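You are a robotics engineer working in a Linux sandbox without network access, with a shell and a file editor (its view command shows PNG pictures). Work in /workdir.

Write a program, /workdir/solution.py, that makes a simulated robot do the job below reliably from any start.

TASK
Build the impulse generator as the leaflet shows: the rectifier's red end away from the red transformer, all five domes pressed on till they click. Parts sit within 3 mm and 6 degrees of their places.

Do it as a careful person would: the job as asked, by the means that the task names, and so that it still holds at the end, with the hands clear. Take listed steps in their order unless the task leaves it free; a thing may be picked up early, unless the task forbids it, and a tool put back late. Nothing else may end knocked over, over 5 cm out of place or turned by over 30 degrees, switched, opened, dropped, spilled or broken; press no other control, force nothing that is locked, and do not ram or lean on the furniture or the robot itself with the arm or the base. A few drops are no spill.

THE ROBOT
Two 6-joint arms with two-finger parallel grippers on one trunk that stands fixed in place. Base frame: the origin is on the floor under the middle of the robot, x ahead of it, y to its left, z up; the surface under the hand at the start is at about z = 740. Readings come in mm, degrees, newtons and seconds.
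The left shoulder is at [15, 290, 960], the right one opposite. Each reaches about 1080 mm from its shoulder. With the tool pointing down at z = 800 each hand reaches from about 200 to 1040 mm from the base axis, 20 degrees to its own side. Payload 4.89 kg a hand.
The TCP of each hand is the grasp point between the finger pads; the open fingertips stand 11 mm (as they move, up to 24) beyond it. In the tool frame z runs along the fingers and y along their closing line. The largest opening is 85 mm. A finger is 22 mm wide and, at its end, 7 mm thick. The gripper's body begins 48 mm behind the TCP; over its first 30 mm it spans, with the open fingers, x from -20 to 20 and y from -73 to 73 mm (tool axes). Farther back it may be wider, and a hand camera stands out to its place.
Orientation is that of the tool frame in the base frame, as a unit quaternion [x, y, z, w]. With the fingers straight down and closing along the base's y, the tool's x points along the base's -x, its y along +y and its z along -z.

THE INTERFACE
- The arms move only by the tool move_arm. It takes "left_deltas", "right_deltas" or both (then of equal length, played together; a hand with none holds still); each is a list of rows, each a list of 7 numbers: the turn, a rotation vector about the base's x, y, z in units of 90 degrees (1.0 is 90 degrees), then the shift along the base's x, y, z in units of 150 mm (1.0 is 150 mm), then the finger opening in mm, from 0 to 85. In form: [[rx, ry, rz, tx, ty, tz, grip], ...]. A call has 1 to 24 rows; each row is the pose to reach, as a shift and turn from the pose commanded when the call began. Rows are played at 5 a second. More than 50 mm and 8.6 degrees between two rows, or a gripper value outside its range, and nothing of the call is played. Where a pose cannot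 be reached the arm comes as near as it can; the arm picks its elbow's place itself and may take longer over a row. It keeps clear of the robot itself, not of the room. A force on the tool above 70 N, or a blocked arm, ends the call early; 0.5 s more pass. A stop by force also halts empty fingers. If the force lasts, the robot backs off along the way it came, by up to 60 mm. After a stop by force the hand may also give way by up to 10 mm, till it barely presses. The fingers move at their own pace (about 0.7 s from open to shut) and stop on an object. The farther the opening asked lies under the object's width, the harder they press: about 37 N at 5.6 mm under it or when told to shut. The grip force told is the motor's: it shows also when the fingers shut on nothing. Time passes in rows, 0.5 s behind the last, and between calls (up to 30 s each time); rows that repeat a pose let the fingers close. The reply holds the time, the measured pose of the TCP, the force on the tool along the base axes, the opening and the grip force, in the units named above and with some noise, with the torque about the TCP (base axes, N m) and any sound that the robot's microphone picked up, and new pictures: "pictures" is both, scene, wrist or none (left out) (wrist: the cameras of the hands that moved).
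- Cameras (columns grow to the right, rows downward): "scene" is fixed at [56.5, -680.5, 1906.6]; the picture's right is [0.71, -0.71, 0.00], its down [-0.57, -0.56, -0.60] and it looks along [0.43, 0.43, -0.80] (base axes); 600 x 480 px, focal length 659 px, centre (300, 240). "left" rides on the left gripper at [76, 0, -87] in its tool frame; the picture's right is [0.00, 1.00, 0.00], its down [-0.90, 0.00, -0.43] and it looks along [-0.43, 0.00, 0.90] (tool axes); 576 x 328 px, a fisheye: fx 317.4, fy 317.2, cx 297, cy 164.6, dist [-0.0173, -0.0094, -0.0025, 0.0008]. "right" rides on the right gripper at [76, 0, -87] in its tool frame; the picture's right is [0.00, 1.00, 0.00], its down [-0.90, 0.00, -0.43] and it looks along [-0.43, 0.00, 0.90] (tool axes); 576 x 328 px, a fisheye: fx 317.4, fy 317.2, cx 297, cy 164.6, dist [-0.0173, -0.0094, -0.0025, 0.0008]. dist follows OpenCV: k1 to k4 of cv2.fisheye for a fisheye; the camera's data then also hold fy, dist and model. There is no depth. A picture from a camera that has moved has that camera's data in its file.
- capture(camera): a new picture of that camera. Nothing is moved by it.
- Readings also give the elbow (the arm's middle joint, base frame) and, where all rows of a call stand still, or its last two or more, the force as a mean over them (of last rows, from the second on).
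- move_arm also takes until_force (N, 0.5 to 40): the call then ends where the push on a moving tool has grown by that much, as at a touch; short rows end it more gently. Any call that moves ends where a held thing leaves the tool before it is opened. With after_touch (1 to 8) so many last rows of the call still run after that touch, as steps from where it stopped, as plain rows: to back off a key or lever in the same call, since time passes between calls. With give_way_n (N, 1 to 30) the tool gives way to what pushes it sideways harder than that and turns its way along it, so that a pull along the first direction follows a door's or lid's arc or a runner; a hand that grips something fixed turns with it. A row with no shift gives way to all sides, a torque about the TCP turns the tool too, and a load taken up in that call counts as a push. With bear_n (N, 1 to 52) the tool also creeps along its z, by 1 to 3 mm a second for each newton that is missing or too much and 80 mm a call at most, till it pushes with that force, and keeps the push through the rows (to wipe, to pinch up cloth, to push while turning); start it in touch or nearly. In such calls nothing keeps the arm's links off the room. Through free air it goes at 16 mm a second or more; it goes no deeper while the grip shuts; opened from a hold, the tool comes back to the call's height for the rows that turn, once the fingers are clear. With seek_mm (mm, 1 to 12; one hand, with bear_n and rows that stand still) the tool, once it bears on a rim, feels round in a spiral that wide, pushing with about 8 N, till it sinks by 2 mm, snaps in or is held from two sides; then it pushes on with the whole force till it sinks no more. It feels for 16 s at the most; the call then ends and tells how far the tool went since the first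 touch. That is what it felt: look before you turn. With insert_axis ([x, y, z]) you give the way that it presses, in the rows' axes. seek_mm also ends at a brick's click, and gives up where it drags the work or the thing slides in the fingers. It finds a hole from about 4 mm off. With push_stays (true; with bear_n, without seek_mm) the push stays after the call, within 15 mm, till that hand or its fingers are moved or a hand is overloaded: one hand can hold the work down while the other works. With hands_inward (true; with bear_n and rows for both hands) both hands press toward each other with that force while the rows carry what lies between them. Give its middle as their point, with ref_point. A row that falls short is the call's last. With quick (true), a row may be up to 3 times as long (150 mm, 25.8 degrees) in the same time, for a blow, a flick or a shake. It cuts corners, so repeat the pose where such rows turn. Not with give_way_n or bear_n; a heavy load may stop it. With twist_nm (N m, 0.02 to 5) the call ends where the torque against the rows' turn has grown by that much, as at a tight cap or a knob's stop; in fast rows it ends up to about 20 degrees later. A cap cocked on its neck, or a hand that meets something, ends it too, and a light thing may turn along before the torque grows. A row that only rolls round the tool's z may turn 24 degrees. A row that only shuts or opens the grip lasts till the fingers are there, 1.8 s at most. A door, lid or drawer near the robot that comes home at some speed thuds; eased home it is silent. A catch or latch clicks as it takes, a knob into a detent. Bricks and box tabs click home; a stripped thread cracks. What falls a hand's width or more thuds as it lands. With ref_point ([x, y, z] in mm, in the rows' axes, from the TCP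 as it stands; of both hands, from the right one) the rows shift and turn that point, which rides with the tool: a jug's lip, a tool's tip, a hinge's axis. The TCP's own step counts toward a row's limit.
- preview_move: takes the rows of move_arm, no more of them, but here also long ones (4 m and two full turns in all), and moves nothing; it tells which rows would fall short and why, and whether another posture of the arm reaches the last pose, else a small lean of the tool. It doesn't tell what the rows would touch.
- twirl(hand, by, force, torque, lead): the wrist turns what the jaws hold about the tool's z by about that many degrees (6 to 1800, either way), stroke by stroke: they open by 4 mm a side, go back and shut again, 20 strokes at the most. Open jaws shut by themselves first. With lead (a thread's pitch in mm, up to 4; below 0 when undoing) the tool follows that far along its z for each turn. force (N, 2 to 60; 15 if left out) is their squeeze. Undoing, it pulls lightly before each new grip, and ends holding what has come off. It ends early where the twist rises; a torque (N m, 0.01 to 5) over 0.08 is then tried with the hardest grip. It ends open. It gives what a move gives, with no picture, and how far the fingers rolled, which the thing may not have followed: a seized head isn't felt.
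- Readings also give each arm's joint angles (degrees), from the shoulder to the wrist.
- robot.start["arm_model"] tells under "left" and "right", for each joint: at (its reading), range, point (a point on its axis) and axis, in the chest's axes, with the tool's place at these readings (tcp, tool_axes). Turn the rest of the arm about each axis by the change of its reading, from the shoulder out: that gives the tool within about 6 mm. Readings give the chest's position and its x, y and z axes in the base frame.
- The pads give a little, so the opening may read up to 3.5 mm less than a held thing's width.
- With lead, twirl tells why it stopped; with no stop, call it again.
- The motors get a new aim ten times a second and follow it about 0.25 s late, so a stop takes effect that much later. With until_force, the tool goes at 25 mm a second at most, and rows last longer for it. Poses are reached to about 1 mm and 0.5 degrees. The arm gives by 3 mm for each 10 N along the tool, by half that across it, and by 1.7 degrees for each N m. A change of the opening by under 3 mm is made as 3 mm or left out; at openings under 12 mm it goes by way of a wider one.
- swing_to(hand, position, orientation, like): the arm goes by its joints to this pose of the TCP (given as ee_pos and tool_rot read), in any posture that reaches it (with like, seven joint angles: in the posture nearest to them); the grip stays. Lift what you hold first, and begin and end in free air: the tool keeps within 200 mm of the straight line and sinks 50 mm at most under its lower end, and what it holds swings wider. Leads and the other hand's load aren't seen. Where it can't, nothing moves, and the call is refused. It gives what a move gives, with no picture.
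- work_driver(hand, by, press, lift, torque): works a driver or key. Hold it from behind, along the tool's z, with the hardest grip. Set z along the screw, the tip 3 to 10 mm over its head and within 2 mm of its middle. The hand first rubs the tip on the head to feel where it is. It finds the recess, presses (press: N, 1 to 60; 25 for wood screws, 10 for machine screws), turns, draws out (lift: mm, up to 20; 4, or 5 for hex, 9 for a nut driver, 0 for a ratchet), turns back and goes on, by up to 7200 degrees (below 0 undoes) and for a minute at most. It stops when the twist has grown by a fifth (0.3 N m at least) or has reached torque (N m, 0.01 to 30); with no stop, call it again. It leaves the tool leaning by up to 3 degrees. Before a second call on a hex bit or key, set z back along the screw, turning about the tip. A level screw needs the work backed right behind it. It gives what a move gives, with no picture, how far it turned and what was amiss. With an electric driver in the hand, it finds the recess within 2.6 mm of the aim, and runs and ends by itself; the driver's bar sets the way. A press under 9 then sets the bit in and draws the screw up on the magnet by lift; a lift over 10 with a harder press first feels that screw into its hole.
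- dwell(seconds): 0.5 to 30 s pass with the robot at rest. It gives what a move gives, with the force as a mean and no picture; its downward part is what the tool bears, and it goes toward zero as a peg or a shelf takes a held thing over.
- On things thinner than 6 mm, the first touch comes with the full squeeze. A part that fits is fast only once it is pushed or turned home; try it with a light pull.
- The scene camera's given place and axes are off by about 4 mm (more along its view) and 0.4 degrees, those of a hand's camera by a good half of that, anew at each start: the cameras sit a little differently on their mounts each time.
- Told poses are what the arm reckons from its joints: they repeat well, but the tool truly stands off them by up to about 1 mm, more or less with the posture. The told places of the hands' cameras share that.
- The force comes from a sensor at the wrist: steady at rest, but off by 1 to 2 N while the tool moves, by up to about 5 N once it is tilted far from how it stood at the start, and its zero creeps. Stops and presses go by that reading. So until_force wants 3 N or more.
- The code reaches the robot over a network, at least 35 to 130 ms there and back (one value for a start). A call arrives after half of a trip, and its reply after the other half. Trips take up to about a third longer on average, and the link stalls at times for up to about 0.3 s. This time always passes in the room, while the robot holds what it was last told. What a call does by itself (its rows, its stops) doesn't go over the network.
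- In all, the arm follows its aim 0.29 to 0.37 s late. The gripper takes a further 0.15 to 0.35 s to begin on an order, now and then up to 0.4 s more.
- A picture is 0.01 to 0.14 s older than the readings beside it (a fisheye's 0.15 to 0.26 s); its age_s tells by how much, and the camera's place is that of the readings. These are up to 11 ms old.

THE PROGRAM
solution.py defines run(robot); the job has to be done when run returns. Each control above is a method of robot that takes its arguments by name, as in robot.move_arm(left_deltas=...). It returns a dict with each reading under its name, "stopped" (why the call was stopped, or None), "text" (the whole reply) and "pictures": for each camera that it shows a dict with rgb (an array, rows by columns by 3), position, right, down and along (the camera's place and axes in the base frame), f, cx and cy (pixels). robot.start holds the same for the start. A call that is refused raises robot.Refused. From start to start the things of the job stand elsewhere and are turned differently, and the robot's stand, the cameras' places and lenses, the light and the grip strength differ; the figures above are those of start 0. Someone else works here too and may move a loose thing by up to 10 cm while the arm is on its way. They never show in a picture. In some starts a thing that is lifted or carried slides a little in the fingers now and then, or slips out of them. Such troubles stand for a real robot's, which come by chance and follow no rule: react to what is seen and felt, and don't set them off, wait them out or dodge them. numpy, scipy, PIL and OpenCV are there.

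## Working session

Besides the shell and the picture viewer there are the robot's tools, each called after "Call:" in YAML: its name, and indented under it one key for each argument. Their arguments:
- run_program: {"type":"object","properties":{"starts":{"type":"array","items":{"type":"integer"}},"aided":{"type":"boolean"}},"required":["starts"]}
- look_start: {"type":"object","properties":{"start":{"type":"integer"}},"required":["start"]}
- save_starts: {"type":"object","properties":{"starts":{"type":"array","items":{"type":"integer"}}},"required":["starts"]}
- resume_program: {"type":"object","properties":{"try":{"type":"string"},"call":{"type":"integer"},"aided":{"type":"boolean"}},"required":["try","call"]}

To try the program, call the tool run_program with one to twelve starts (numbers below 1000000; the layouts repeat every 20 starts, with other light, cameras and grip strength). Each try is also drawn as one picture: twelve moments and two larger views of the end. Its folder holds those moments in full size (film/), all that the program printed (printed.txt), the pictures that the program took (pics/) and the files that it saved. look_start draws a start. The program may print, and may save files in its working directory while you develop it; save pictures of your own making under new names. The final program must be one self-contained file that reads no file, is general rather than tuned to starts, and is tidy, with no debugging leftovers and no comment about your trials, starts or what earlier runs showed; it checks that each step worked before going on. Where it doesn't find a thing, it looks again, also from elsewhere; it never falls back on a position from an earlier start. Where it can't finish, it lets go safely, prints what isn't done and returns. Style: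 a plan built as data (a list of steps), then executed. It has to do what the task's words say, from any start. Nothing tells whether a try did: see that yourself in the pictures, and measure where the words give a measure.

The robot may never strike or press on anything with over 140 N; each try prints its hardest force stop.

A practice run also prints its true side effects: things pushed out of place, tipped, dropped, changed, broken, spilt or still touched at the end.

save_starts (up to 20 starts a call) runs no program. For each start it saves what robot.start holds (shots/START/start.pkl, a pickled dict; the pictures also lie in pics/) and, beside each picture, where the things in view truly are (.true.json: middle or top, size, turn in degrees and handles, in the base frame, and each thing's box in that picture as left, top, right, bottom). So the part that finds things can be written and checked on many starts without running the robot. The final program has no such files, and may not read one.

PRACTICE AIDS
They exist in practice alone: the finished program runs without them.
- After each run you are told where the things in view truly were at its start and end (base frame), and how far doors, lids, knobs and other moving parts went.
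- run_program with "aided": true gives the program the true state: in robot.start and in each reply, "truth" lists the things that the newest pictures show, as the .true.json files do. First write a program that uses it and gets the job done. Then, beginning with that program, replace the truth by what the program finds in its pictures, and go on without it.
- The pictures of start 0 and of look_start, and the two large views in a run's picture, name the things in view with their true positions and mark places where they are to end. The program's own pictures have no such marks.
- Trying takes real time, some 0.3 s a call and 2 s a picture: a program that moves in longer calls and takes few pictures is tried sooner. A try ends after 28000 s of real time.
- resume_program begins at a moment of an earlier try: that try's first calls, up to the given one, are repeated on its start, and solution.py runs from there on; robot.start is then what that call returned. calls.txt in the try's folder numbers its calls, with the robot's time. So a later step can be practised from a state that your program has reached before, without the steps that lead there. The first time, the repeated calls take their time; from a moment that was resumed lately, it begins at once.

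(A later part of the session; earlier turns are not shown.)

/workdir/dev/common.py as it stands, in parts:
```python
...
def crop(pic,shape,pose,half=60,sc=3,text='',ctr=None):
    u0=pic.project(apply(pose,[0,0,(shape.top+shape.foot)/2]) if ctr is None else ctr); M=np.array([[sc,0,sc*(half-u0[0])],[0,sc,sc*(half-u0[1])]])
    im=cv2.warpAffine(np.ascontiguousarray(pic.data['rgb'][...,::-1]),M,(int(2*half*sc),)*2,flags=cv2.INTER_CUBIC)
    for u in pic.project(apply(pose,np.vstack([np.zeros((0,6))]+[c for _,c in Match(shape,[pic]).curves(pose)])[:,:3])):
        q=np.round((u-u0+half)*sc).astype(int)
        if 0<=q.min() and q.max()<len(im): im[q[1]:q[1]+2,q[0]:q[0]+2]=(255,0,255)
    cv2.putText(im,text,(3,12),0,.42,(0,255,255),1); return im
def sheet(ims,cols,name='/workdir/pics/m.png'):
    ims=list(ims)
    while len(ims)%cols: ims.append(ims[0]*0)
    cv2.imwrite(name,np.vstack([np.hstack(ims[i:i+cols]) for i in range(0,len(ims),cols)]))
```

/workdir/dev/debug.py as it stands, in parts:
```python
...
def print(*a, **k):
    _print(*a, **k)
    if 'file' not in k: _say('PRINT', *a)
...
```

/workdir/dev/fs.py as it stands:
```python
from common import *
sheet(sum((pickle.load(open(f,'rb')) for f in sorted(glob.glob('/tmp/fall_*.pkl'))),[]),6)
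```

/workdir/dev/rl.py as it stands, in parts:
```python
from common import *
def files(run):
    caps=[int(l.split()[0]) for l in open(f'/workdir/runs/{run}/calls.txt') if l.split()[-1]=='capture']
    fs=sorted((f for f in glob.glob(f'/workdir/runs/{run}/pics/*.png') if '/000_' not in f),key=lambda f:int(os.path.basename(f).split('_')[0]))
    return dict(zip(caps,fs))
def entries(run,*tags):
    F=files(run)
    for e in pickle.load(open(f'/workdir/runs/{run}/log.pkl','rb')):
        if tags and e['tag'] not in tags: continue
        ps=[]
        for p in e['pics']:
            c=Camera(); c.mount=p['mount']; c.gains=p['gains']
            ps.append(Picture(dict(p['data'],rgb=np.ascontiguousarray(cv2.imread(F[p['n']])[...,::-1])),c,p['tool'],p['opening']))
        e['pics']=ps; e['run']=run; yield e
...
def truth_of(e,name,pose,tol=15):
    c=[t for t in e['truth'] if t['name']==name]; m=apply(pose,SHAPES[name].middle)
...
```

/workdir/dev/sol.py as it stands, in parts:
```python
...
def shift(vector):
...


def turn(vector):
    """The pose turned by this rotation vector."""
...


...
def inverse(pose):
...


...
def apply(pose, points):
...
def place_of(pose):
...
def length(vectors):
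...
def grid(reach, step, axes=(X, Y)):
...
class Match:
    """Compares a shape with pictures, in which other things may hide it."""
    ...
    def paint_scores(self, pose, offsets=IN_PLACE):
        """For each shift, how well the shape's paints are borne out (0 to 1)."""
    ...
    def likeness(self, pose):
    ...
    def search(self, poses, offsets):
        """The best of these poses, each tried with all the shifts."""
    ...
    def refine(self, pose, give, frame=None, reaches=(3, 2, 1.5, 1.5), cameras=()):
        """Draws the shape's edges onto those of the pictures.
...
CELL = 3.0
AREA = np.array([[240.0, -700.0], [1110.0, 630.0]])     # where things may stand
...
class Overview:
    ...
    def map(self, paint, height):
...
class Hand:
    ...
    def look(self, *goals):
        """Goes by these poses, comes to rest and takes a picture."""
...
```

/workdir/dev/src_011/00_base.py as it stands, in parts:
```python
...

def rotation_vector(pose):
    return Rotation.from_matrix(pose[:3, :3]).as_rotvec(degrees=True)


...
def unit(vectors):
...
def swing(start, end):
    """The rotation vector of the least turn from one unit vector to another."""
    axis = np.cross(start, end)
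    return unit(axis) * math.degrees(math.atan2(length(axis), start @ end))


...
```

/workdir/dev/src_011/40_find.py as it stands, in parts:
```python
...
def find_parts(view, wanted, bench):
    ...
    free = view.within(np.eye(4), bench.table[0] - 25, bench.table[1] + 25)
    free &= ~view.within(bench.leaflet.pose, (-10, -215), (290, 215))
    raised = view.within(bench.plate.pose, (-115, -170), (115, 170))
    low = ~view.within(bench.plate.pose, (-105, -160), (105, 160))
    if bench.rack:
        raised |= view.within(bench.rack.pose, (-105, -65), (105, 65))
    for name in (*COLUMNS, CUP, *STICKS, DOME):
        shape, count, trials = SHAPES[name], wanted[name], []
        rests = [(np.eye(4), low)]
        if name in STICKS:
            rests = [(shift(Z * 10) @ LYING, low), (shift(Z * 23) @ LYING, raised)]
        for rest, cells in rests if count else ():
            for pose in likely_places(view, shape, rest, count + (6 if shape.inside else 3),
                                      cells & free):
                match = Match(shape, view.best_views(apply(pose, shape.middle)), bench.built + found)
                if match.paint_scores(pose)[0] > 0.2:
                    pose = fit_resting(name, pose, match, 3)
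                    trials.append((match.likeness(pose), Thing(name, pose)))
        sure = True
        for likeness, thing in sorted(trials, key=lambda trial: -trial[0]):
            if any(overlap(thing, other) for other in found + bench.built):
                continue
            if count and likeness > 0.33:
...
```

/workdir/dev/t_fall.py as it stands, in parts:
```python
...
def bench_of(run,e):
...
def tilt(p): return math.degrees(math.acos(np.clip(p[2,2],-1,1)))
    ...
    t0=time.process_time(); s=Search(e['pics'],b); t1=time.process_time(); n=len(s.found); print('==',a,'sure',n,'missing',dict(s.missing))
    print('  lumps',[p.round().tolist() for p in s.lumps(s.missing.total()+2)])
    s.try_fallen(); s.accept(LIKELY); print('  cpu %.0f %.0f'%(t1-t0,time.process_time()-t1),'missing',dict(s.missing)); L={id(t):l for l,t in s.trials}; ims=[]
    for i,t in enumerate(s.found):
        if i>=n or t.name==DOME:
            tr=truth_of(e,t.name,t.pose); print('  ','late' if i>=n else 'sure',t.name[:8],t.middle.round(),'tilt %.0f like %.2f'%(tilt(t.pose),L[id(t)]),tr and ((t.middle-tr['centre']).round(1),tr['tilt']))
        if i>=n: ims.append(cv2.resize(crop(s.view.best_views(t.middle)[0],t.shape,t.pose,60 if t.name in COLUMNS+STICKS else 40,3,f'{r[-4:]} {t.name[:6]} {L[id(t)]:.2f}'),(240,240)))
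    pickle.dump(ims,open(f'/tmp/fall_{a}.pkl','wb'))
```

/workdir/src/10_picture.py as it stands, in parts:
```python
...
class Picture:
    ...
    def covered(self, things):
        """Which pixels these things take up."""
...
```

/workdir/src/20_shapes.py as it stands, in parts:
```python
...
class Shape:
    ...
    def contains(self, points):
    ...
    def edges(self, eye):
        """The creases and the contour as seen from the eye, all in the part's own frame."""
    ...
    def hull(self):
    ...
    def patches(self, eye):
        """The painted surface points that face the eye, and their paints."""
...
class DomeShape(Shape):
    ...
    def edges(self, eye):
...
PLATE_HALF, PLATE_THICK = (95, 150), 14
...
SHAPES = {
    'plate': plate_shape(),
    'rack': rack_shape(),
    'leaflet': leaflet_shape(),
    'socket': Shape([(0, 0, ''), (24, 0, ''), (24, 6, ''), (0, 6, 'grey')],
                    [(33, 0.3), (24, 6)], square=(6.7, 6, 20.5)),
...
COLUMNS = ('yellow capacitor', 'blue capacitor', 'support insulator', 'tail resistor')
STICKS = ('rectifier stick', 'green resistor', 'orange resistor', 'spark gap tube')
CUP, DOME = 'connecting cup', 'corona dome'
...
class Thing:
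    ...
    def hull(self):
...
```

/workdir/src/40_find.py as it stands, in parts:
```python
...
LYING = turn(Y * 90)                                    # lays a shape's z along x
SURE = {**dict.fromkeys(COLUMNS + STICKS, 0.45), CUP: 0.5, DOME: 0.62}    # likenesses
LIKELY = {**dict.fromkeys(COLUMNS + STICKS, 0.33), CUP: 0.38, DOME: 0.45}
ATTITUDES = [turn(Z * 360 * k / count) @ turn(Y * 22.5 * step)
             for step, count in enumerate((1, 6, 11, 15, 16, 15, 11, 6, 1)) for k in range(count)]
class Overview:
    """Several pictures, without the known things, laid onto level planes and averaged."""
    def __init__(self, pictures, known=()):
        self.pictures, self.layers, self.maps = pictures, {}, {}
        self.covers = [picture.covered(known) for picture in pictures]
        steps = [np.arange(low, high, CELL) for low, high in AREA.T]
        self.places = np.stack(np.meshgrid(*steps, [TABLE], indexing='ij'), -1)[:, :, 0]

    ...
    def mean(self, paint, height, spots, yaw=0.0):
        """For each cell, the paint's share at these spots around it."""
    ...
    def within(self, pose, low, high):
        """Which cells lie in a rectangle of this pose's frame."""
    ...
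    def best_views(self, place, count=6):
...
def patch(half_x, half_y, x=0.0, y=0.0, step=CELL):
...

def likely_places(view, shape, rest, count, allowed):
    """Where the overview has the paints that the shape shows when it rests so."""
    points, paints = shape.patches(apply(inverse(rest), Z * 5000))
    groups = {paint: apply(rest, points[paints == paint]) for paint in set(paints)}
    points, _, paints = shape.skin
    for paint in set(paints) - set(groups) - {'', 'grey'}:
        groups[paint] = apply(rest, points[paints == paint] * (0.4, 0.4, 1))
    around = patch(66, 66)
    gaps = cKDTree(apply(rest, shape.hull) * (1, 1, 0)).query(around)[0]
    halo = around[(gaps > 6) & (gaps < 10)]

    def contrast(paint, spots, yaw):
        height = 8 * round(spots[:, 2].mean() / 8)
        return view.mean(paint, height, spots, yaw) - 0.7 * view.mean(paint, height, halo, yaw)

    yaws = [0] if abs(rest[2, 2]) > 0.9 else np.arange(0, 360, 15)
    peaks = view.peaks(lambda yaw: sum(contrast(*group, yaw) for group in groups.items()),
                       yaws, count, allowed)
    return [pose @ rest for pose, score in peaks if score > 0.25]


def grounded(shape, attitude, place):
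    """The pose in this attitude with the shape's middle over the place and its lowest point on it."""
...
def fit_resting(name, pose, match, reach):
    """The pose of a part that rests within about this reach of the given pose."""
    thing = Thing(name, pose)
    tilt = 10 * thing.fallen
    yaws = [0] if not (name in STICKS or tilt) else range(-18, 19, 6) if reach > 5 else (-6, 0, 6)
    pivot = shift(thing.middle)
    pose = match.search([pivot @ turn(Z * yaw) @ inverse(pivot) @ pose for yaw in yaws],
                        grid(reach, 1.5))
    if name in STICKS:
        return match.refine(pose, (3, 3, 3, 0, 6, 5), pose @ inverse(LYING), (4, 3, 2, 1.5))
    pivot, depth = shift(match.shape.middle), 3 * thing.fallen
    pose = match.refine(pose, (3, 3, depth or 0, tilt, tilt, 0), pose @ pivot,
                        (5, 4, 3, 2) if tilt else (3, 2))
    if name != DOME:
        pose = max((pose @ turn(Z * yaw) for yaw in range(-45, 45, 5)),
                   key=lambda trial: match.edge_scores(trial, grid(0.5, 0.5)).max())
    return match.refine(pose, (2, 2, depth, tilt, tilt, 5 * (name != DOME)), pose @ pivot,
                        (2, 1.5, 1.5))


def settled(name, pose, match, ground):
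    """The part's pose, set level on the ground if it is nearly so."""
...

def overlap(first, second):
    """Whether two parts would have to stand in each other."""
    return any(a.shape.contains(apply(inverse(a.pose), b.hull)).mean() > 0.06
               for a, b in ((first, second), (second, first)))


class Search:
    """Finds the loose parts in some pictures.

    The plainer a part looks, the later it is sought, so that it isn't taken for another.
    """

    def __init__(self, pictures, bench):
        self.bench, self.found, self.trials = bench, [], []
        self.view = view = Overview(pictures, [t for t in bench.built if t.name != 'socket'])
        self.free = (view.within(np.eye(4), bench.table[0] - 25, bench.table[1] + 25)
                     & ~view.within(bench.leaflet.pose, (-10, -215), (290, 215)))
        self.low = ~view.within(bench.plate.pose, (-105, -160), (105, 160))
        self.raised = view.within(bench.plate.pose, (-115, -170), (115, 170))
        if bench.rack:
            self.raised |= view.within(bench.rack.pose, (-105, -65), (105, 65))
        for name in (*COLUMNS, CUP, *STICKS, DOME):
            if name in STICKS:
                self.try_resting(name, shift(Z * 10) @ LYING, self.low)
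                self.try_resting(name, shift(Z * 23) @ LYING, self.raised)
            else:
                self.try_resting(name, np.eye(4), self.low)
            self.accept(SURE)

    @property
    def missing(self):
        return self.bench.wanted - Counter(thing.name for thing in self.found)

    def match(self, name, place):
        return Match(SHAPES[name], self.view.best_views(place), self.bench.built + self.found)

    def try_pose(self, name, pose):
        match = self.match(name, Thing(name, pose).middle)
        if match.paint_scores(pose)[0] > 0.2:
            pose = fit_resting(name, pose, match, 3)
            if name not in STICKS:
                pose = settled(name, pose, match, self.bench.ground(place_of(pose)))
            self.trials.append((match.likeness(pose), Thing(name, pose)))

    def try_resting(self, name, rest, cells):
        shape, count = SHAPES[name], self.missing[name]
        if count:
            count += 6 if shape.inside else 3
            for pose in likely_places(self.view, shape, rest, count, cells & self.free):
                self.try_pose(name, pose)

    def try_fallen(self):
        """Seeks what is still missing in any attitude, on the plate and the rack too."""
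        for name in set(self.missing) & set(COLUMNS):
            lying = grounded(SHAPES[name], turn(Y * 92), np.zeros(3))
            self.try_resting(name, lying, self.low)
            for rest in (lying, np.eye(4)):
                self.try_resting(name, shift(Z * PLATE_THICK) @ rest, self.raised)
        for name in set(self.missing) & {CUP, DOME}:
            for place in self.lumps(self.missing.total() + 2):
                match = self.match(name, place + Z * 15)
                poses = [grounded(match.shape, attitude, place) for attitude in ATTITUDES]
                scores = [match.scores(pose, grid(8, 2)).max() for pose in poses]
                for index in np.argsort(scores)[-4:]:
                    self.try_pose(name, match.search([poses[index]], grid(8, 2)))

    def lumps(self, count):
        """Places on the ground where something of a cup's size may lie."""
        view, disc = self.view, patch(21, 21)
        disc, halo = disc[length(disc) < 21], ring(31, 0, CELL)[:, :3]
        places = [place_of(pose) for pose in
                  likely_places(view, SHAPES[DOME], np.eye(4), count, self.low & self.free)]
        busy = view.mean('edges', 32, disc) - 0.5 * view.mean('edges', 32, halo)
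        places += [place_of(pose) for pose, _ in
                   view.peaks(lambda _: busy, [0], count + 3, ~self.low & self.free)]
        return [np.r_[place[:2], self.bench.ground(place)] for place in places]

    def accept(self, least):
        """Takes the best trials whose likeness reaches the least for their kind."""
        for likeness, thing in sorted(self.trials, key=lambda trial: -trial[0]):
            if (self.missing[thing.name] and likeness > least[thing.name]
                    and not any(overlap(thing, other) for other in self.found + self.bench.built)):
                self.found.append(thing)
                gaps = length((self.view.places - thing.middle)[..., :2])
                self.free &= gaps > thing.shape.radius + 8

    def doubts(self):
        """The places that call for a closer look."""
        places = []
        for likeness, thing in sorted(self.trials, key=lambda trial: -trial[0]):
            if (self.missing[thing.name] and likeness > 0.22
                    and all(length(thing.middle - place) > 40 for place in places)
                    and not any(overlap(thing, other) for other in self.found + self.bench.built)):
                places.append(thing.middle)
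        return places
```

View /workdir/pics/m.png

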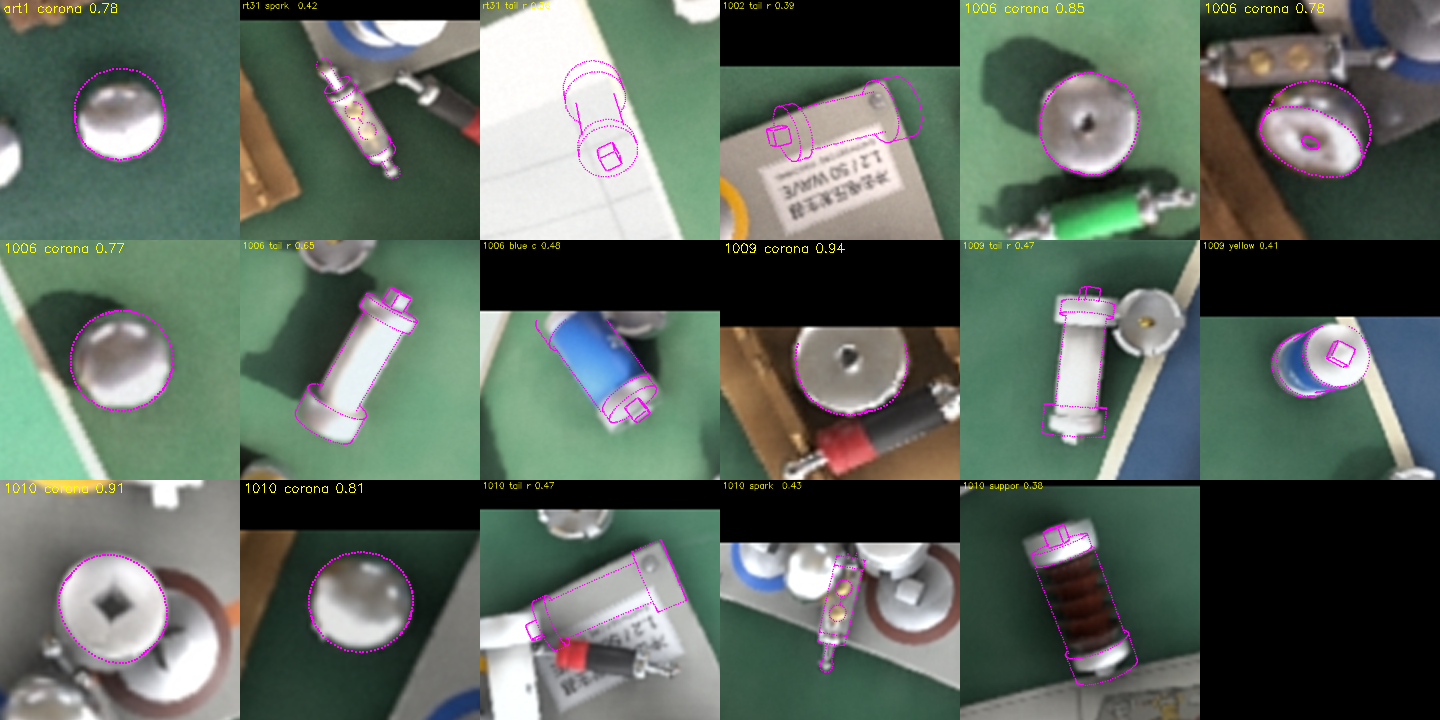

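```bash
cd /workdir && python - <<'E'
def sub(f,a,b):
    s=open(f).read(); assert s.count(a)==1,(f,a,s.count(a)); open(f,'w').write(s.replace(a,b))
f='src/40_find.py'
sub(f,'''def likely_places(view, shape, rest, count, allowed):
    """Where the overview has the paints that the shape shows when it rests so."""
    points, paints = shape.patches(apply(inverse(rest), Z * 5000))
''','''def likely_places(view, shape, rest, count, allowed, by_edges=False):
    """Where the overview has the paints that the shape shows when it rests so."""
    eye = apply(inverse(rest), (100, 0, 5000))
    points, paints = shape.patches(eye)
''')
sub(f,'''    around = patch(66, 66)
''','''    if by_edges:
        groups['edges'] = apply(rest, shape.edges(eye)[:, :3])
    around = patch(66, 66)
''')
sub(f,"if score > 0.25]","if score > (0.1 if by_edges else 0.25)]")
sub(f,"""    return any(a.shape.contains(apply(inverse(a.pose), b.hull)).mean() > 0.06
               for a, b in ((first, second), (second, first)))""","""    return length(first.middle - second.middle) < 12 or any(
        a.shape.contains(apply(inverse(a.pose), b.hull)).mean() > 0.06
        for a, b in ((first, second), (second, first)))""")
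s=open(f).read(); a=s.index('    def try_pose'); b=s.index('    def accept')
s=s[:a]+'''    def try_pose(self, name, pose):
        thing = Thing(name, pose)
        match = self.match(name, thing.middle)
        if match.paint_scores(pose)[0] > 0.2:
            thing.pose, lift = fit_resting(name, pose, match, 6 if thing.fallen else 3), 0
            if thing.fallen:
                ground = self.bench.ground(thing.middle)
                thing.pose = settled(name, thing.pose, match, ground)
                lift = max(abs(thing.hull[:, 2].min() - ground) - 3, 0)
            self.trials.append((match.likeness(thing.pose) / (1 + (lift / 8) ** 2), thing))

    def places(self, name, rest, cells, by_edges=False):
        shape, count = SHAPES[name], self.missing[name]
        count = count and count + (6 if shape.inside else 3)
        return likely_places(self.view, shape, rest, count, cells & self.free, by_edges)

    def try_fallen(self):
        """Seeks what is still missing in any attitude, on the plate and the rack too."""
        for name, (height, cells) in itertools.product(
                self.missing, ((0, self.off_plate), (PLATE_THICK, ~self.off_plate))):
            shape, ground = SHAPES[name], Z * height
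            if name in COLUMNS:
                for pose in self.places(name, shift(ground), cells, True):
                    self.try_pose(name, pose)
                for pose in self.places(name, grounded(shape, turn(Y * 92), ground), cells, True):
                    middle = shift(Thing(name, pose).middle)
                    for yaw in (0, 180):
                        self.try_pose(name, middle @ turn(Z * yaw) @ inverse(middle) @ pose)
            elif name not in STICKS:
                for pose in self.places(name, grounded(shape, turn(Y * 180), ground), cells, True):
                    self.try_attitudes(name, place_of(pose))

    def try_attitudes(self, name, place):
        place = np.r_[place[:2], self.bench.ground(place)]
        match = self.match(name, place + Z * 15)
        poses = [match.search([grounded(match.shape, attitude, place)], grid(8, 2))
                 for attitude in ATTITUDES]
        for pose in sorted(poses, key=match.likeness)[-4:]:
            self.try_pose(name, pose)

'''+s[b:]
s=s.replace('''            if name in STICKS:
                self.try_resting(name, shift(Z * 10) @ LYING, self.low)
                self.try_resting(name, shift(Z * 23) @ LYING, self.raised)
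            else:
                self.try_resting(name, np.eye(4), self.low)
''','''            rests = [(np.eye(4), low)]
            if name in STICKS:
                rests = [(shift(Z * 10) @ LYING, low), (shift(Z * 23) @ LYING, raised)]
            for rest, cells in rests if self.missing[name] else ():
                for pose in self.places(name, rest, cells):
                    self.try_pose(name, pose)
''').replace('self.low =','self.off_plate = ~view.within(bench.plate.pose, (-95, -150), (95, 150))\n        low =').replace('self.raised','raised')
s=s.replace('''        shape, count = SHAPES[name], self.missing[name]
        count = count and count + (6 if shape.inside else 3)
''','''        shape = SHAPES[name]
        count = self.missing[name] + (6 if shape.inside else 3)
''')
s=s.replace('''    pose = match.refine(pose, (3, 3, depth or 0,''','''    pose = match.refine(pose, (3, 3, depth,''').replace("3 * thing.fallen","1.5 * thing.fallen")
open(f,'w').write(s)
s=open('dev/t_fall.py').read()
s=s.replace("    print('  lumps',[p.round().tolist() for p in s.lumps(s.missing.total()+2)])\n","").replace("if i>=n or t.name==DOME:","if i>=n or t.name==DOME and L[id(t)]<.7:")
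s=s.replace("    pickle.dump(ims","    print('   next',[(t.name[:4],t.middle.round().tolist(),round(tilt(t.pose)),round(l,2)) for l,t in sorted(s.trials,key=lambda x:-x[0]) if t not in s.found and t.name in {x.name for x in s.found[n:]}|set(s.missing) and not any(overlap(t,o) for o in s.found[:n])][:7])\n    pickle.dump(ims")
open('dev/t_fall.py','w').write(s)
E
cat > dev/tf.sh <<'E'
cd /workdir/dev; python -c "import common"; rm -f /tmp/fall_*; (python t_fall.py 011_start1002:1 011_start1006:1 010_start31:2 > /tmp/a.txt 2>&1 & python t_fall.py 011_start1009:1 011_start1010:1 009_start1:-1 > /tmp/b.txt 2>&1; wait); cat /tmp/a.txt /tmp/b.txt; python fs.py
E
bash dev/tf.sh
```

```text
== 011_start1002:1 sure 15 missing {'support insulator': 1, 'tail resistor': 1, 'connecting cup': 1}
  cpu 28 129 missing {'support insulator': 1, 'connecting cup': 1}
   sure corona d [ 655. -345.  752.] tilt 0 like 0.66 (array([ 3.4,  0.6, -8. ]), 0)
   late tail res [1069. -534.  762.] tilt 86 like 0.41 None
   next [('tail', [1107.0, -9.0, 763.0], 93, np.float64(0.4)), ('conn', [535.0, -82.0, 773.0], 149, np.float64(0.31)), ('tail', [518.0, -193.0, 801.0], 0, np.float64(0.3)), ('conn', [522.0, -69.0, 776.0], 105, np.float64(0.29)), ('conn', [526.0, -100.0, 775.0], 132, np.float64(0.29)), ('conn', [558.0, -98.0, 779.0], 50, np.float64(0.28)), ('tail', [543.0, -39.0, 801.0], 0, np.float64(0.28))]
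== 011_start1006:1 sure 12 missing {'blue capacitor': 1, 'tail resistor': 1, 'connecting cup': 1, 'corona dome': 3}
  cpu 26 203 missing {}
   late corona d [ 519. -220.  765.] tilt 29 like 0.82 (array([-3.3, -0.2, 12.7]), 180)
   late corona d [612. -39. 766.] tilt 0 like 0.70 None
   late corona d [ 725. -160.  759.] tilt 50 like 0.69 None
   late tail res [724. 339. 760.] tilt 94 like 0.65 (array([-1. , -1.3,  1.1]), 93)
   late blue cap [605. 240. 759.] tilt 91 like 0.45 (array([-0.6, -0.1,  0.4]), 92)
   late connecti [754. 206. 761.] tilt 88 like 0.41 (array([-0.3,  0. ,  0.5]), 90)
   next [('coro', [522.0, -221.0, 752.0], 178, np.float64(0.81)), ('coro', [519.0, -220.0, 765.0], 28, np.float64(0.8)), ('coro', [721.0, -163.0, 758.0], 66, np.float64(0.66)), ('coro', [524.0, -222.0, 767.0], 24, np.float64(0.66)), ('coro', [721.0, -162.0, 758.0], 66, np.float64(0.64)), ('coro', [725.0, 342.0, 758.0], 107, np.float64(0.63)), ('coro', [754.0, 209.0, 767.0], 64, np.float64(0.63))]
== 010_start31:2 sure 13 missing {'tail resistor': 1, 'spark gap tube': 1, 'connecting cup': 1}
  cpu 18 103 missing {}
   late connecti [643. 410. 759.] tilt 1 like 0.49 (array([-0.9, -0.5,  2. ]), 0)
   late spark ga [754. -84. 755.] tilt 100 like 0.42 (array([-0.9, -0.4, -2.9]), 28)
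   late tail res [ 989. -394.  787.] tilt 0 like 0.42 None
   next [('conn', [644.0, 411.0, 757.0], 0, np.float64(0.49)), ('conn', [644.0, 411.0, 757.0], 0, np.float64(0.49)), ('conn', [644.0, 411.0, 757.0], 0, np.float64(0.49)), ('tail', [712.0, 112.0, 774.0], 85, np.float64(0.4)), ('tail', [870.0, -394.0, 787.0], 0, np.float64(0.36)), ('tail', [710.0, 24.0, 776.0], 85, np.float64(0.35)), ('tail', [775.0, -391.0, 787.0], 0, np.float64(0.35))]
== 011_start1009:1 sure 12 missing {'yellow capacitor': 1, 'tail resistor': 1, 'spark gap tube': 1, 'connecting cup': 2, 'corona dome': 1}
  cpu 26 186 missing {'yellow capacitor': 1, 'spark gap tube': 1, 'connecting cup': 2}
   sure corona d [627. 105. 752.] tilt 0 like 0.64 None
   late corona d [ 683. -394.  774.] tilt 40 like 0.94 (array([-5.2, -0.2, 11.6]), 166)
   late tail res [652. 261. 758.] tilt 92 like 0.74 (array([-0.5, -0. , -0.1]), 92)
   next [('coro', [683.0, -395.0, 774.0], 38, np.float64(0.94)), ('coro', [683.0, -394.0, 773.0], 41, np.float64(0.93)), ('coro', [683.0, -392.0, 773.0], 42, np.float64(0.92)), ('coro', [695.0, -245.0, 766.0], 0, np.float64(0.85)), ('coro', [549.0, -285.0, 766.0], 48, np.float64(0.82)), ('coro', [549.0, -286.0, 766.0], 48, np.float64(0.82)), ('coro', [549.0, -289.0, 767.0], 53, np.float64(0.8))]
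== 011_start1010:1 sure 11 missing {'support insulator': 1, 'tail resistor': 1, 'spark gap tube': 1, 'connecting cup': 2, 'corona dome': 2}
  cpu 26 199 missing {'spark gap tube': 1, 'connecting cup': 1}
   late corona d [597. -51. 777.] tilt 49 like 0.75 (array([-6.8,  2.7,  1.5]), 31)
   late corona d [470. -33. 777.] tilt 49 like 0.73 None
   late tail res [494.  44. 773.] tilt 92 like 0.71 (array([-0.1, -0.4,  0.3]), 93)
   late connecti [514. 293. 768.] tilt 48 like 0.63 (array([-0.2,  0. ,  1.3]), 50)
   late support  [733.  98. 759.] tilt 91 like 0.57 (array([-0.4, -0.7, -0.4]), 91)
   next [('coro', [596.0, 10.0, 766.0], 0, np.float64(0.81)), ('coro', [597.0, -51.0, 777.0], 48, np.float64(0.75)), ('coro', [692.0, 104.0, 759.0], 89, np.float64(0.73)), ('coro', [478.0, -95.0, 766.0], 0, np.float64(0.73)), ('coro', [600.0, -54.0, 778.0], 52, np.float64(0.73)), ('coro', [599.0, -53.0, 778.0], 48, np.float64(0.71)), ('coro', [691.0, 105.0, 759.0], 88, np.float64(0.71))]
== 009_start1:-1 sure 4 missing {'corona dome': 1}
  cpu 1 35 missing {}
   late corona d [ 814. -575.  762.] tilt 63 like 0.73 None
   next [('coro', [981.0, -574.0, 764.0], 62, np.float64(0.7)), ('coro', [769.0, -275.0, 778.0], 107, np.float64(0.65)), ('coro', [757.0, -187.0, 776.0], 37, np.float64(0.61)), ('coro', [757.0, -187.0, 776.0], 38, np.float64(0.61)), ('coro', [605.0, -238.0, 777.0], 76, np.float64(0.6)), ('coro', [756.0, -88.0, 778.0], 38, np.float64(0.56)), ('coro', [755.0, -88.0, 778.0], 38, np.float64(0.55))]
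```

View /workdir/pics/m.png

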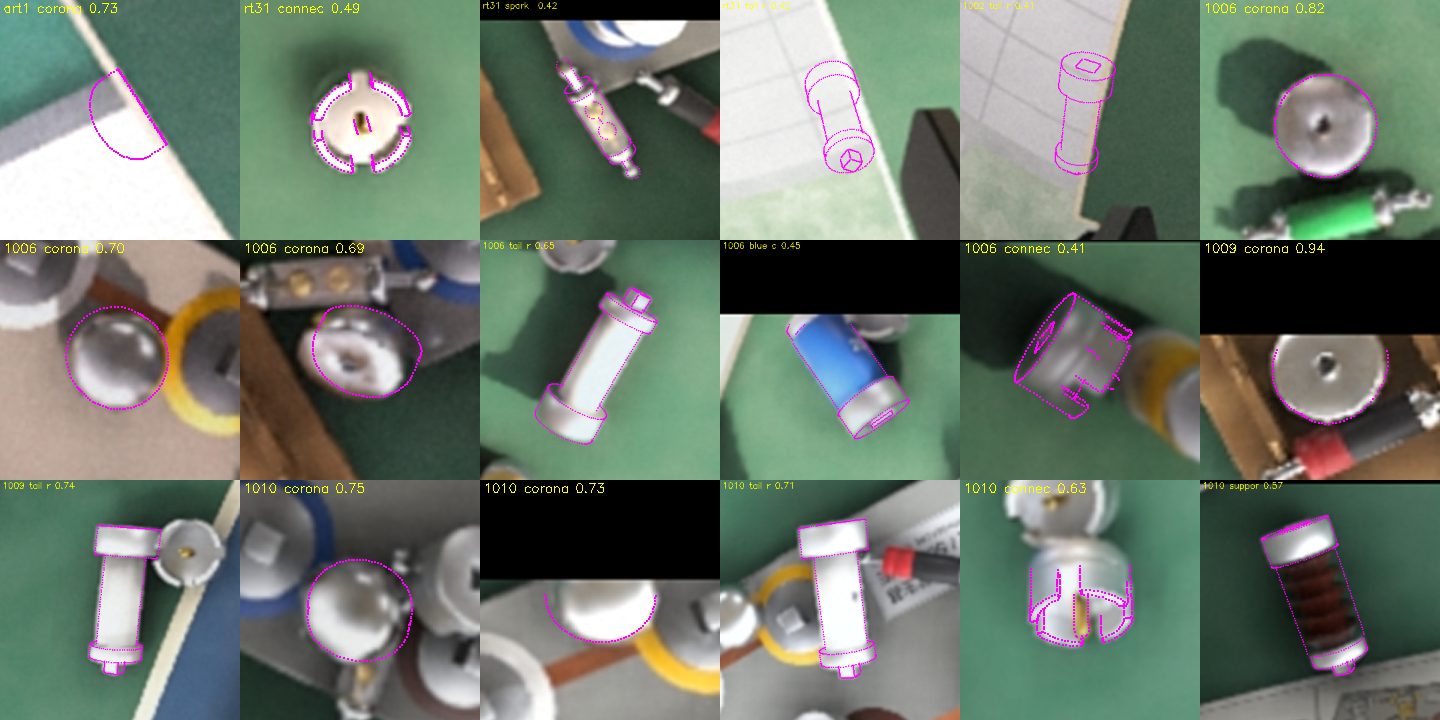

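```bash
cd /workdir/dev && cat > v15.py <<'E'
from t_fall import *
ims=[]
for r,k,c,h in (('009_start1',-1,(640,-30),40),('010_start31',2,(529,157),16)):
    e=list(entries(r,'stock','after'))[k]; b=bench_of(r,e)
    if r=='009_start1': b.towers['red'].pop()
    v=Overview(e['pics'],[t for t in b.built if t.name!='socket']); i,j=((np.array(c)-AREA[0])/CELL).astype(int)
    for p in('grey','edges'):
        m=v.map(p,h)[i-40:i+40,j-40:j+40]; ims.append(cv2.cvtColor(cv2.resize((m*255).astype(np.uint8),(300,300),interpolation=0),cv2.COLOR_GRAY2BGR))
    P=np.r_[c,740+h]; bv=v.best_views(P); print(len(bv))
    for p in (bv+bv)[:3]: ims.append(crop(p,SHAPES[DOME],shift((0,0,-999)),75,2,'',P))
sheet(ims,5)
E
python v15.py
```

```text
5
6
```

View /workdir/pics/m.png

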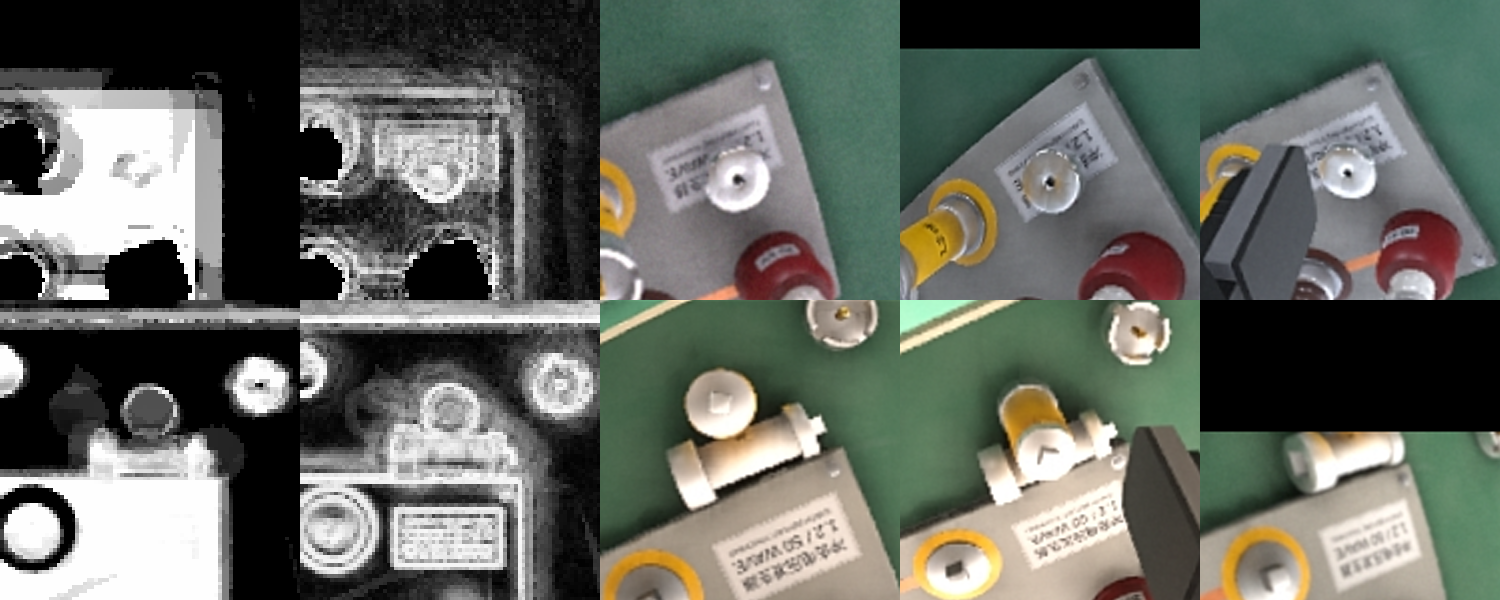

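```bash
cd /workdir && python - <<'E'
f='src/40_find.py'
s=open(f).read(); a=s.index('class Search:')
s=s[:a]+'''class Search:
    """Finds the loose parts in some pictures.

    A trial is a part in a pose with its merit, which is 1 where the pictures leave no doubt.
    The plainer a part looks, the later it is sought, so that it isn't taken for another.
    """

    def __init__(self, pictures, bench):
        self.bench, self.found, self.trials = bench, [], []
        self.view = view = Overview(pictures, bench.built)
        self.free = (view.within(np.eye(4), bench.table[0] - 25, bench.table[1] + 25)
                     & ~view.within(bench.leaflet.pose, (-10, -215), (290, 215)))
        low = ~view.within(bench.plate.pose, (-105, -160), (105, 160))
        raised = view.within(bench.plate.pose, (-115, -170), (115, 170))
        if bench.rack:
            raised |= view.within(bench.rack.pose, (-105, -65), (105, 65))
        for name in (*COLUMNS, CUP, *STICKS, DOME):
            rests = [(np.eye(4), low)]
            if name in STICKS:
                rests = [(shift(Z * 10) @ LYING, low), (shift(Z * 23) @ LYING, raised)]
            for rest, cells in rests if self.missing[name] else ():
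                for pose in self.places(name, rest, cells):
                    self.try_pose(name, pose)
            self.accept(1.0)

    @property
    def missing(self):
        return self.bench.wanted - Counter(thing.name for thing in self.found)

    def fits_in(self, thing):
        return not any(overlap(thing, other) for other in self.found + self.bench.built)

    def match(self, name, place):
        return Match(SHAPES[name], self.view.best_views(place), self.bench.built + self.found)

    def places(self, name, rest, cells, by_edges=False):
        count = self.missing[name] + (6 if SHAPES[name].inside else 3)
        return likely_places(self.view, SHAPES[name], rest, count, cells & self.free, by_edges)

    def try_pose(self, name, pose):
        thing, odds = Thing(name, pose), 1.0
        match = self.match(name, thing.middle)
        if match.paint_scores(pose)[0] > 0.2:
            thing.pose = fit_resting(name, pose, match, 6 if thing.fallen else 3)
            if thing.fallen:
                ground = self.bench.ground(thing.middle)
                thing.pose = settled(name, thing.pose, match, ground)
                lift = max(abs(thing.hull[:, 2].min() - ground) - 3, 0)
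                odds = (1 if rests_freely(name, thing.pose) else 0.75) / (1 + (lift / 8) ** 2)
            self.trials.append((odds * match.likeness(thing.pose) / SURE[name], thing))

    def try_fallen(self):
        """Seeks what is still missing in any attitude, on the plate and the rack too."""
        bench = self.bench
        self.view = view = Overview(self.view.pictures, bench.built + self.found)
        self.free &= view.within(np.eye(4), bench.table[0] + 10, bench.table[1] - 10)
        on_plate = view.within(bench.plate.pose, np.negative(PLATE_HALF), PLATE_HALF)
        for name in self.missing:
            if name in COLUMNS:
                for ground, cells in ((0 * Z, ~on_plate), (PLATE_THICK * Z, on_plate)):
                    lying = grounded(SHAPES[name], turn(Y * 92), ground)
                    for pose in self.places(name, shift(ground), cells, by_edges=True):
                        self.try_pose(name, pose)
                    for pose in self.places(name, lying, cells, by_edges=True):
                        self.try_pose(name, pose)
                        self.try_pose(name, turned_about(Thing(name, pose).middle, 180) @ pose)
            elif name not in STICKS:
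                places = [place_of(pose) for pose in self.places(DOME, np.eye(4), ~on_plate)]
                for place in places + self.round_things_on_plate():
                    self.try_attitudes(name, np.r_[place[:2], bench.ground(place)])

    def round_things_on_plate(self):
        """Their places; paint is of no use for this on the grey plate."""
        scans, posts = [], [place_of(tower[0].pose) for tower in self.bench.towers.values()]
        for tile in apply(self.bench.plate.pose, patch(76, 133, step=38)):
            match = self.match(DOME, tile)
            poses = [grounded(match.shape, turn(Y * tilt), tile) for tilt in (0, 180)]
            thing = Thing(DOME, match.search(poses, grid(19, 2)))
            if length((thing.middle - posts)[:, :2]).min() > 28 and self.fits_in(thing):
                scans.append((match.likeness(thing.pose), thing.middle))
        return best_apart(scans, 20)[:3]

    def try_attitudes(self, name, place):
        match = self.match(name, place + Z * 15)
        poses = sorted((match.search([grounded(match.shape, attitude, place)], grid(8, 2))
                        for attitude in ATTITUDES), key=match.likeness)
        for freely in (True, False):
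            for pose in [pose for pose in poses if rests_freely(name, pose) == freely][-3:]:
                self.try_pose(name, pose)

    def accept(self, least):
        for merit, thing in sorted(self.trials, key=lambda trial: -trial[0]):
            if merit > least and self.missing[thing.name] and self.fits_in(thing):
                self.found.append(thing)
                gaps = length((self.view.places - thing.middle)[..., :2])
                self.free &= gaps > thing.shape.radius + 8

    def doubts(self):
        """The places that call for a closer look."""
        return best_apart([(merit, thing.middle) for merit, thing in self.trials
                           if merit > 0.5 and self.missing[thing.name] and self.fits_in(thing)], 40)
'''
s=s.replace('''def overlap(first''','''def rests_freely(name, pose):
    """Whether a round part can lie so without leaning on something."""
    tilt = length(swing(Z, pose[:3, 2]))
    if name == DOME:
        return not 5 < tilt < 155
    return tilt < 5 or 84 < tilt < 98 or (name == CUP and 148 < tilt < 166)


def best_apart(rated, distance):
    """Of these (merit, place), the places from the best on, but none near a better one."""
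    places = []
    for _, place in sorted(rated, key=lambda pair: -pair[0]):
        if all(length(place - other) > distance for other in places):
            places.append(place)
    return places


def overlap(first''')
s=s.replace("""CUP: 0.5, DOME: 0.62}    # likenesses
LIKELY = {**dict.fromkeys(COLUMNS + STICKS, 0.33), CUP: 0.38, DOME: 0.45}
""","""CUP: 0.46, DOME: 0.69}   # likenesses beyond doubt
""")
s=s.replace("""    pivot = shift(thing.middle)
    pose = match.search([pivot @ turn(Z * yaw) @ inverse(pivot) @ pose for yaw in yaws],
                        grid(reach, 1.5))""","""    pose = match.search([turned_about(thing.middle, yaw) @ pose for yaw in yaws], grid(reach, 1.5))""")
s=s.replace("self.covers = [picture.covered(known) for picture in pictures]","known = [thing for thing in known if thing.name != 'socket']\n        self.covers = [picture.covered(known) for picture in pictures]")
open(f,'w').write(s)
def sub(f,a,b):
    s=open(f).read(); assert s.count(a)==1,(f,a,s.count(a)); open(f,'w').write(s.replace(a,b))
sub('src/00_base.py','''def rotation_vector''','''def turned_about(place, yaw):
    """The motion that turns about the upright line through this place."""
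    return shift(place) @ turn(Z * yaw) @ shift(-place)


def rotation_vector''')
sub('src/00_base.py','''    return unit(axis) * math.degrees''','''    axis = axis if axis.any() else 1e-9 * X
    return unit(axis) * math.degrees''')
s=open('dev/t_fall.py').read().replace('s.accept(LIKELY)','s.accept(.72)').replace("L[id(t)]<.7:","L[id(t)]<1.03:").replace('round(l,2)','round(float(l),2)'); open('dev/t_fall.py','w').write(s)
E
bash dev/tf.sh
```

```text
== 011_start1002:1 sure 14 missing {'support insulator': 1, 'tail resistor': 1, 'connecting cup': 1, 'corona dome': 1}
  cpu 27 180 missing {'support insulator': 1, 'connecting cup': 1}
   late corona d [ 651. -346.  760.] tilt 0 like 1.16 (array([-0.9, -0.2,  0. ]), 0)
   late tail res [1107.   -9.  763.] tilt 93 like 0.90 None
   next [('coro', [655.0, -345.0, 752.0], 0, 0.96), ('coro', [545.0, 22.0, 766.0], 0, 0.89), ('coro', [545.0, -15.0, 766.0], 0, 0.78), ('coro', [669.0, -137.0, 766.0], 0, 0.76), ('coro', [669.0, -137.0, 766.0], 0, 0.76), ('coro', [669.0, -137.0, 766.0], 0, 0.76), ('coro', [541.0, 29.0, 766.0], 172, 0.7)]
== 011_start1006:1 sure 12 missing {'blue capacitor': 1, 'tail resistor': 1, 'connecting cup': 1, 'corona dome': 3}
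  cpu 29 248 missing {}
   late tail res [724. 339. 760.] tilt 94 like 1.44 (array([-1. , -1.3,  1.1]), 93)
   late corona d [ 522. -221.  752.] tilt 178 like 1.18 (array([-0. , -0.9, -0.2]), 180)
   late corona d [612. -39. 766.] tilt 0 like 1.01 None
   late blue cap [605. 240. 759.] tilt 91 like 0.99 (array([-0.6, -0.1,  0.4]), 92)
   late corona d [ 723. -156.  752.] tilt 0 like 0.93 None
   late connecti [754. 206. 761.] tilt 88 like 0.89 (array([-0.3,  0. ,  0.5]), 90)
   next [('coro', [522.0, -221.0, 752.0], 178, 1.18), ('coro', [522.0, -221.0, 752.0], 178, 1.17), ('coro', [720.0, 55.0, 766.0], 0, 0.9), ('coro', [519.0, -220.0, 765.0], 29, 0.89), ('coro', [722.0, -156.0, 752.0], 0, 0.88), ('coro', [519.0, -220.0, 765.0], 28, 0.87), ('coro', [638.0, -121.0, 766.0], 0, 0.87)]
== 010_start31:2 sure 14 missing {'tail resistor': 1, 'spark gap tube': 1}
  cpu 19 25 missing {}
   sure corona d [ 829. -304.  752.] tilt 0 like 1.02 (array([-0.7, -0.6,  0. ]), 0)
   late spark ga [754. -84. 755.] tilt 100 like 0.93 (array([-0.9, -0.4, -2.9]), 28)
   late tail res [ 870. -394.  787.] tilt 0 like 0.81 None
   next [('tail', [710.0, 24.0, 776.0], 85, 0.78), ('tail', [775.0, -391.0, 787.0], 0, 0.78), ('tail', [985.0, -394.0, 787.0], 0, 0.68), ('tail', [530.0, 165.0, 764.0], 94, 0.66), ('tail', [721.0, -14.0, 770.0], 96, 0.64), ('tail', [719.0, -9.0, 773.0], 92, 0.59), ('tail', [849.0, -2.0, 787.0], 0, 0.58)]
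== 011_start1009:1 sure 11 missing {'yellow capacitor': 1, 'tail resistor': 1, 'spark gap tube': 1, 'connecting cup': 2, 'corona dome': 2}
  cpu 25 202 missing {'yellow capacitor': 1, 'spark gap tube': 1}
   late tail res [652. 261. 758.] tilt 92 like 1.65 (array([-0.5, -0. , -0.1]), 92)
   late connecti [638. -83. 775.] tilt 89 like 1.34 (array([ 0.2,  0.5, -0.3]), 90)
   late corona d [ 688. -393.  761.] tilt 166 like 1.31 (array([ 0.3,  1.3, -0.5]), 166)
   late corona d [ 542. -287.  756.] tilt 161 like 1.04 None
   late connecti [623. 111. 754.] tilt 156 like 0.94 (array([-4.5, 10.9, -1.8]), 157)
   next [('conn', [638.0, -83.0, 775.0], 89, 1.34), ('conn', [638.0, -83.0, 775.0], 89, 1.33), ('conn', [638.0, -83.0, 775.0], 89, 1.32), ('coro', [688.0, -393.0, 762.0], 166, 1.31), ('coro', [688.0, -393.0, 761.0], 166, 1.31), ('conn', [692.0, -392.0, 759.0], 152, 1.06), ('coro', [542.0, -288.0, 757.0], 161, 1.04)]
== 011_start1010:1 sure 11 missing {'support insulator': 1, 'tail resistor': 1, 'spark gap tube': 1, 'connecting cup': 2, 'corona dome': 2}
  cpu 28 206 missing {}
   late tail res [494.  44. 773.] tilt 92 like 1.57 (array([ 0. , -0.5,  0.3]), 93)
   late support  [733.  98. 759.] tilt 91 like 1.26 (array([-0.4, -0.7, -0.4]), 91)
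   late connecti [572. -13. 770.] tilt 158 like 1.08 (array([0.7, 0.1, 0.1]), 157)
   late corona d [467. -29. 766.] tilt 0 like 1.05 None
   late connecti [514. 293. 768.] tilt 48 like 1.04 (array([-0.2,  0. ,  1.4]), 50)
   late spark ga [616. -32. 763.] tilt 89 like 0.96 (array([ 0.5, -0. ,  0.4]), 22)
   late corona d [598. -52. 778.] tilt 48 like 0.78 (array([-5.8,  1.5,  2.8]), 31)
   next [('conn', [572.0, -13.0, 770.0], 158, 1.08), ('conn', [572.0, -13.0, 770.0], 157, 1.08), ('conn', [572.0, -13.0, 770.0], 158, 1.08), ('conn', [572.0, -13.0, 770.0], 157, 1.08), ('conn', [572.0, -13.0, 770.0], 157, 1.08), ('conn', [514.0, 293.0, 768.0], 48, 1.03), ('coro', [570.0, -13.0, 774.0], 160, 1.03)]
== 009_start1:-1 sure 4 missing {'corona dome': 1}
  cpu 1 48 missing {}
   late corona d [656. -43. 766.] tilt 180 like 1.06 None
   next [('coro', [656.0, -43.0, 766.0], 180, 1.06), ('coro', [656.0, -44.0, 766.0], 180, 1.06), ('coro', [895.0, 28.0, 763.0], 61, 0.85), ('coro', [894.0, 33.0, 765.0], 61, 0.84), ('coro', [654.0, -46.0, 777.0], 33, 0.81), ('coro', [653.0, -45.0, 776.0], 34, 0.8), ('coro', [656.0, -47.0, 778.0], 30, 0.79)]
```

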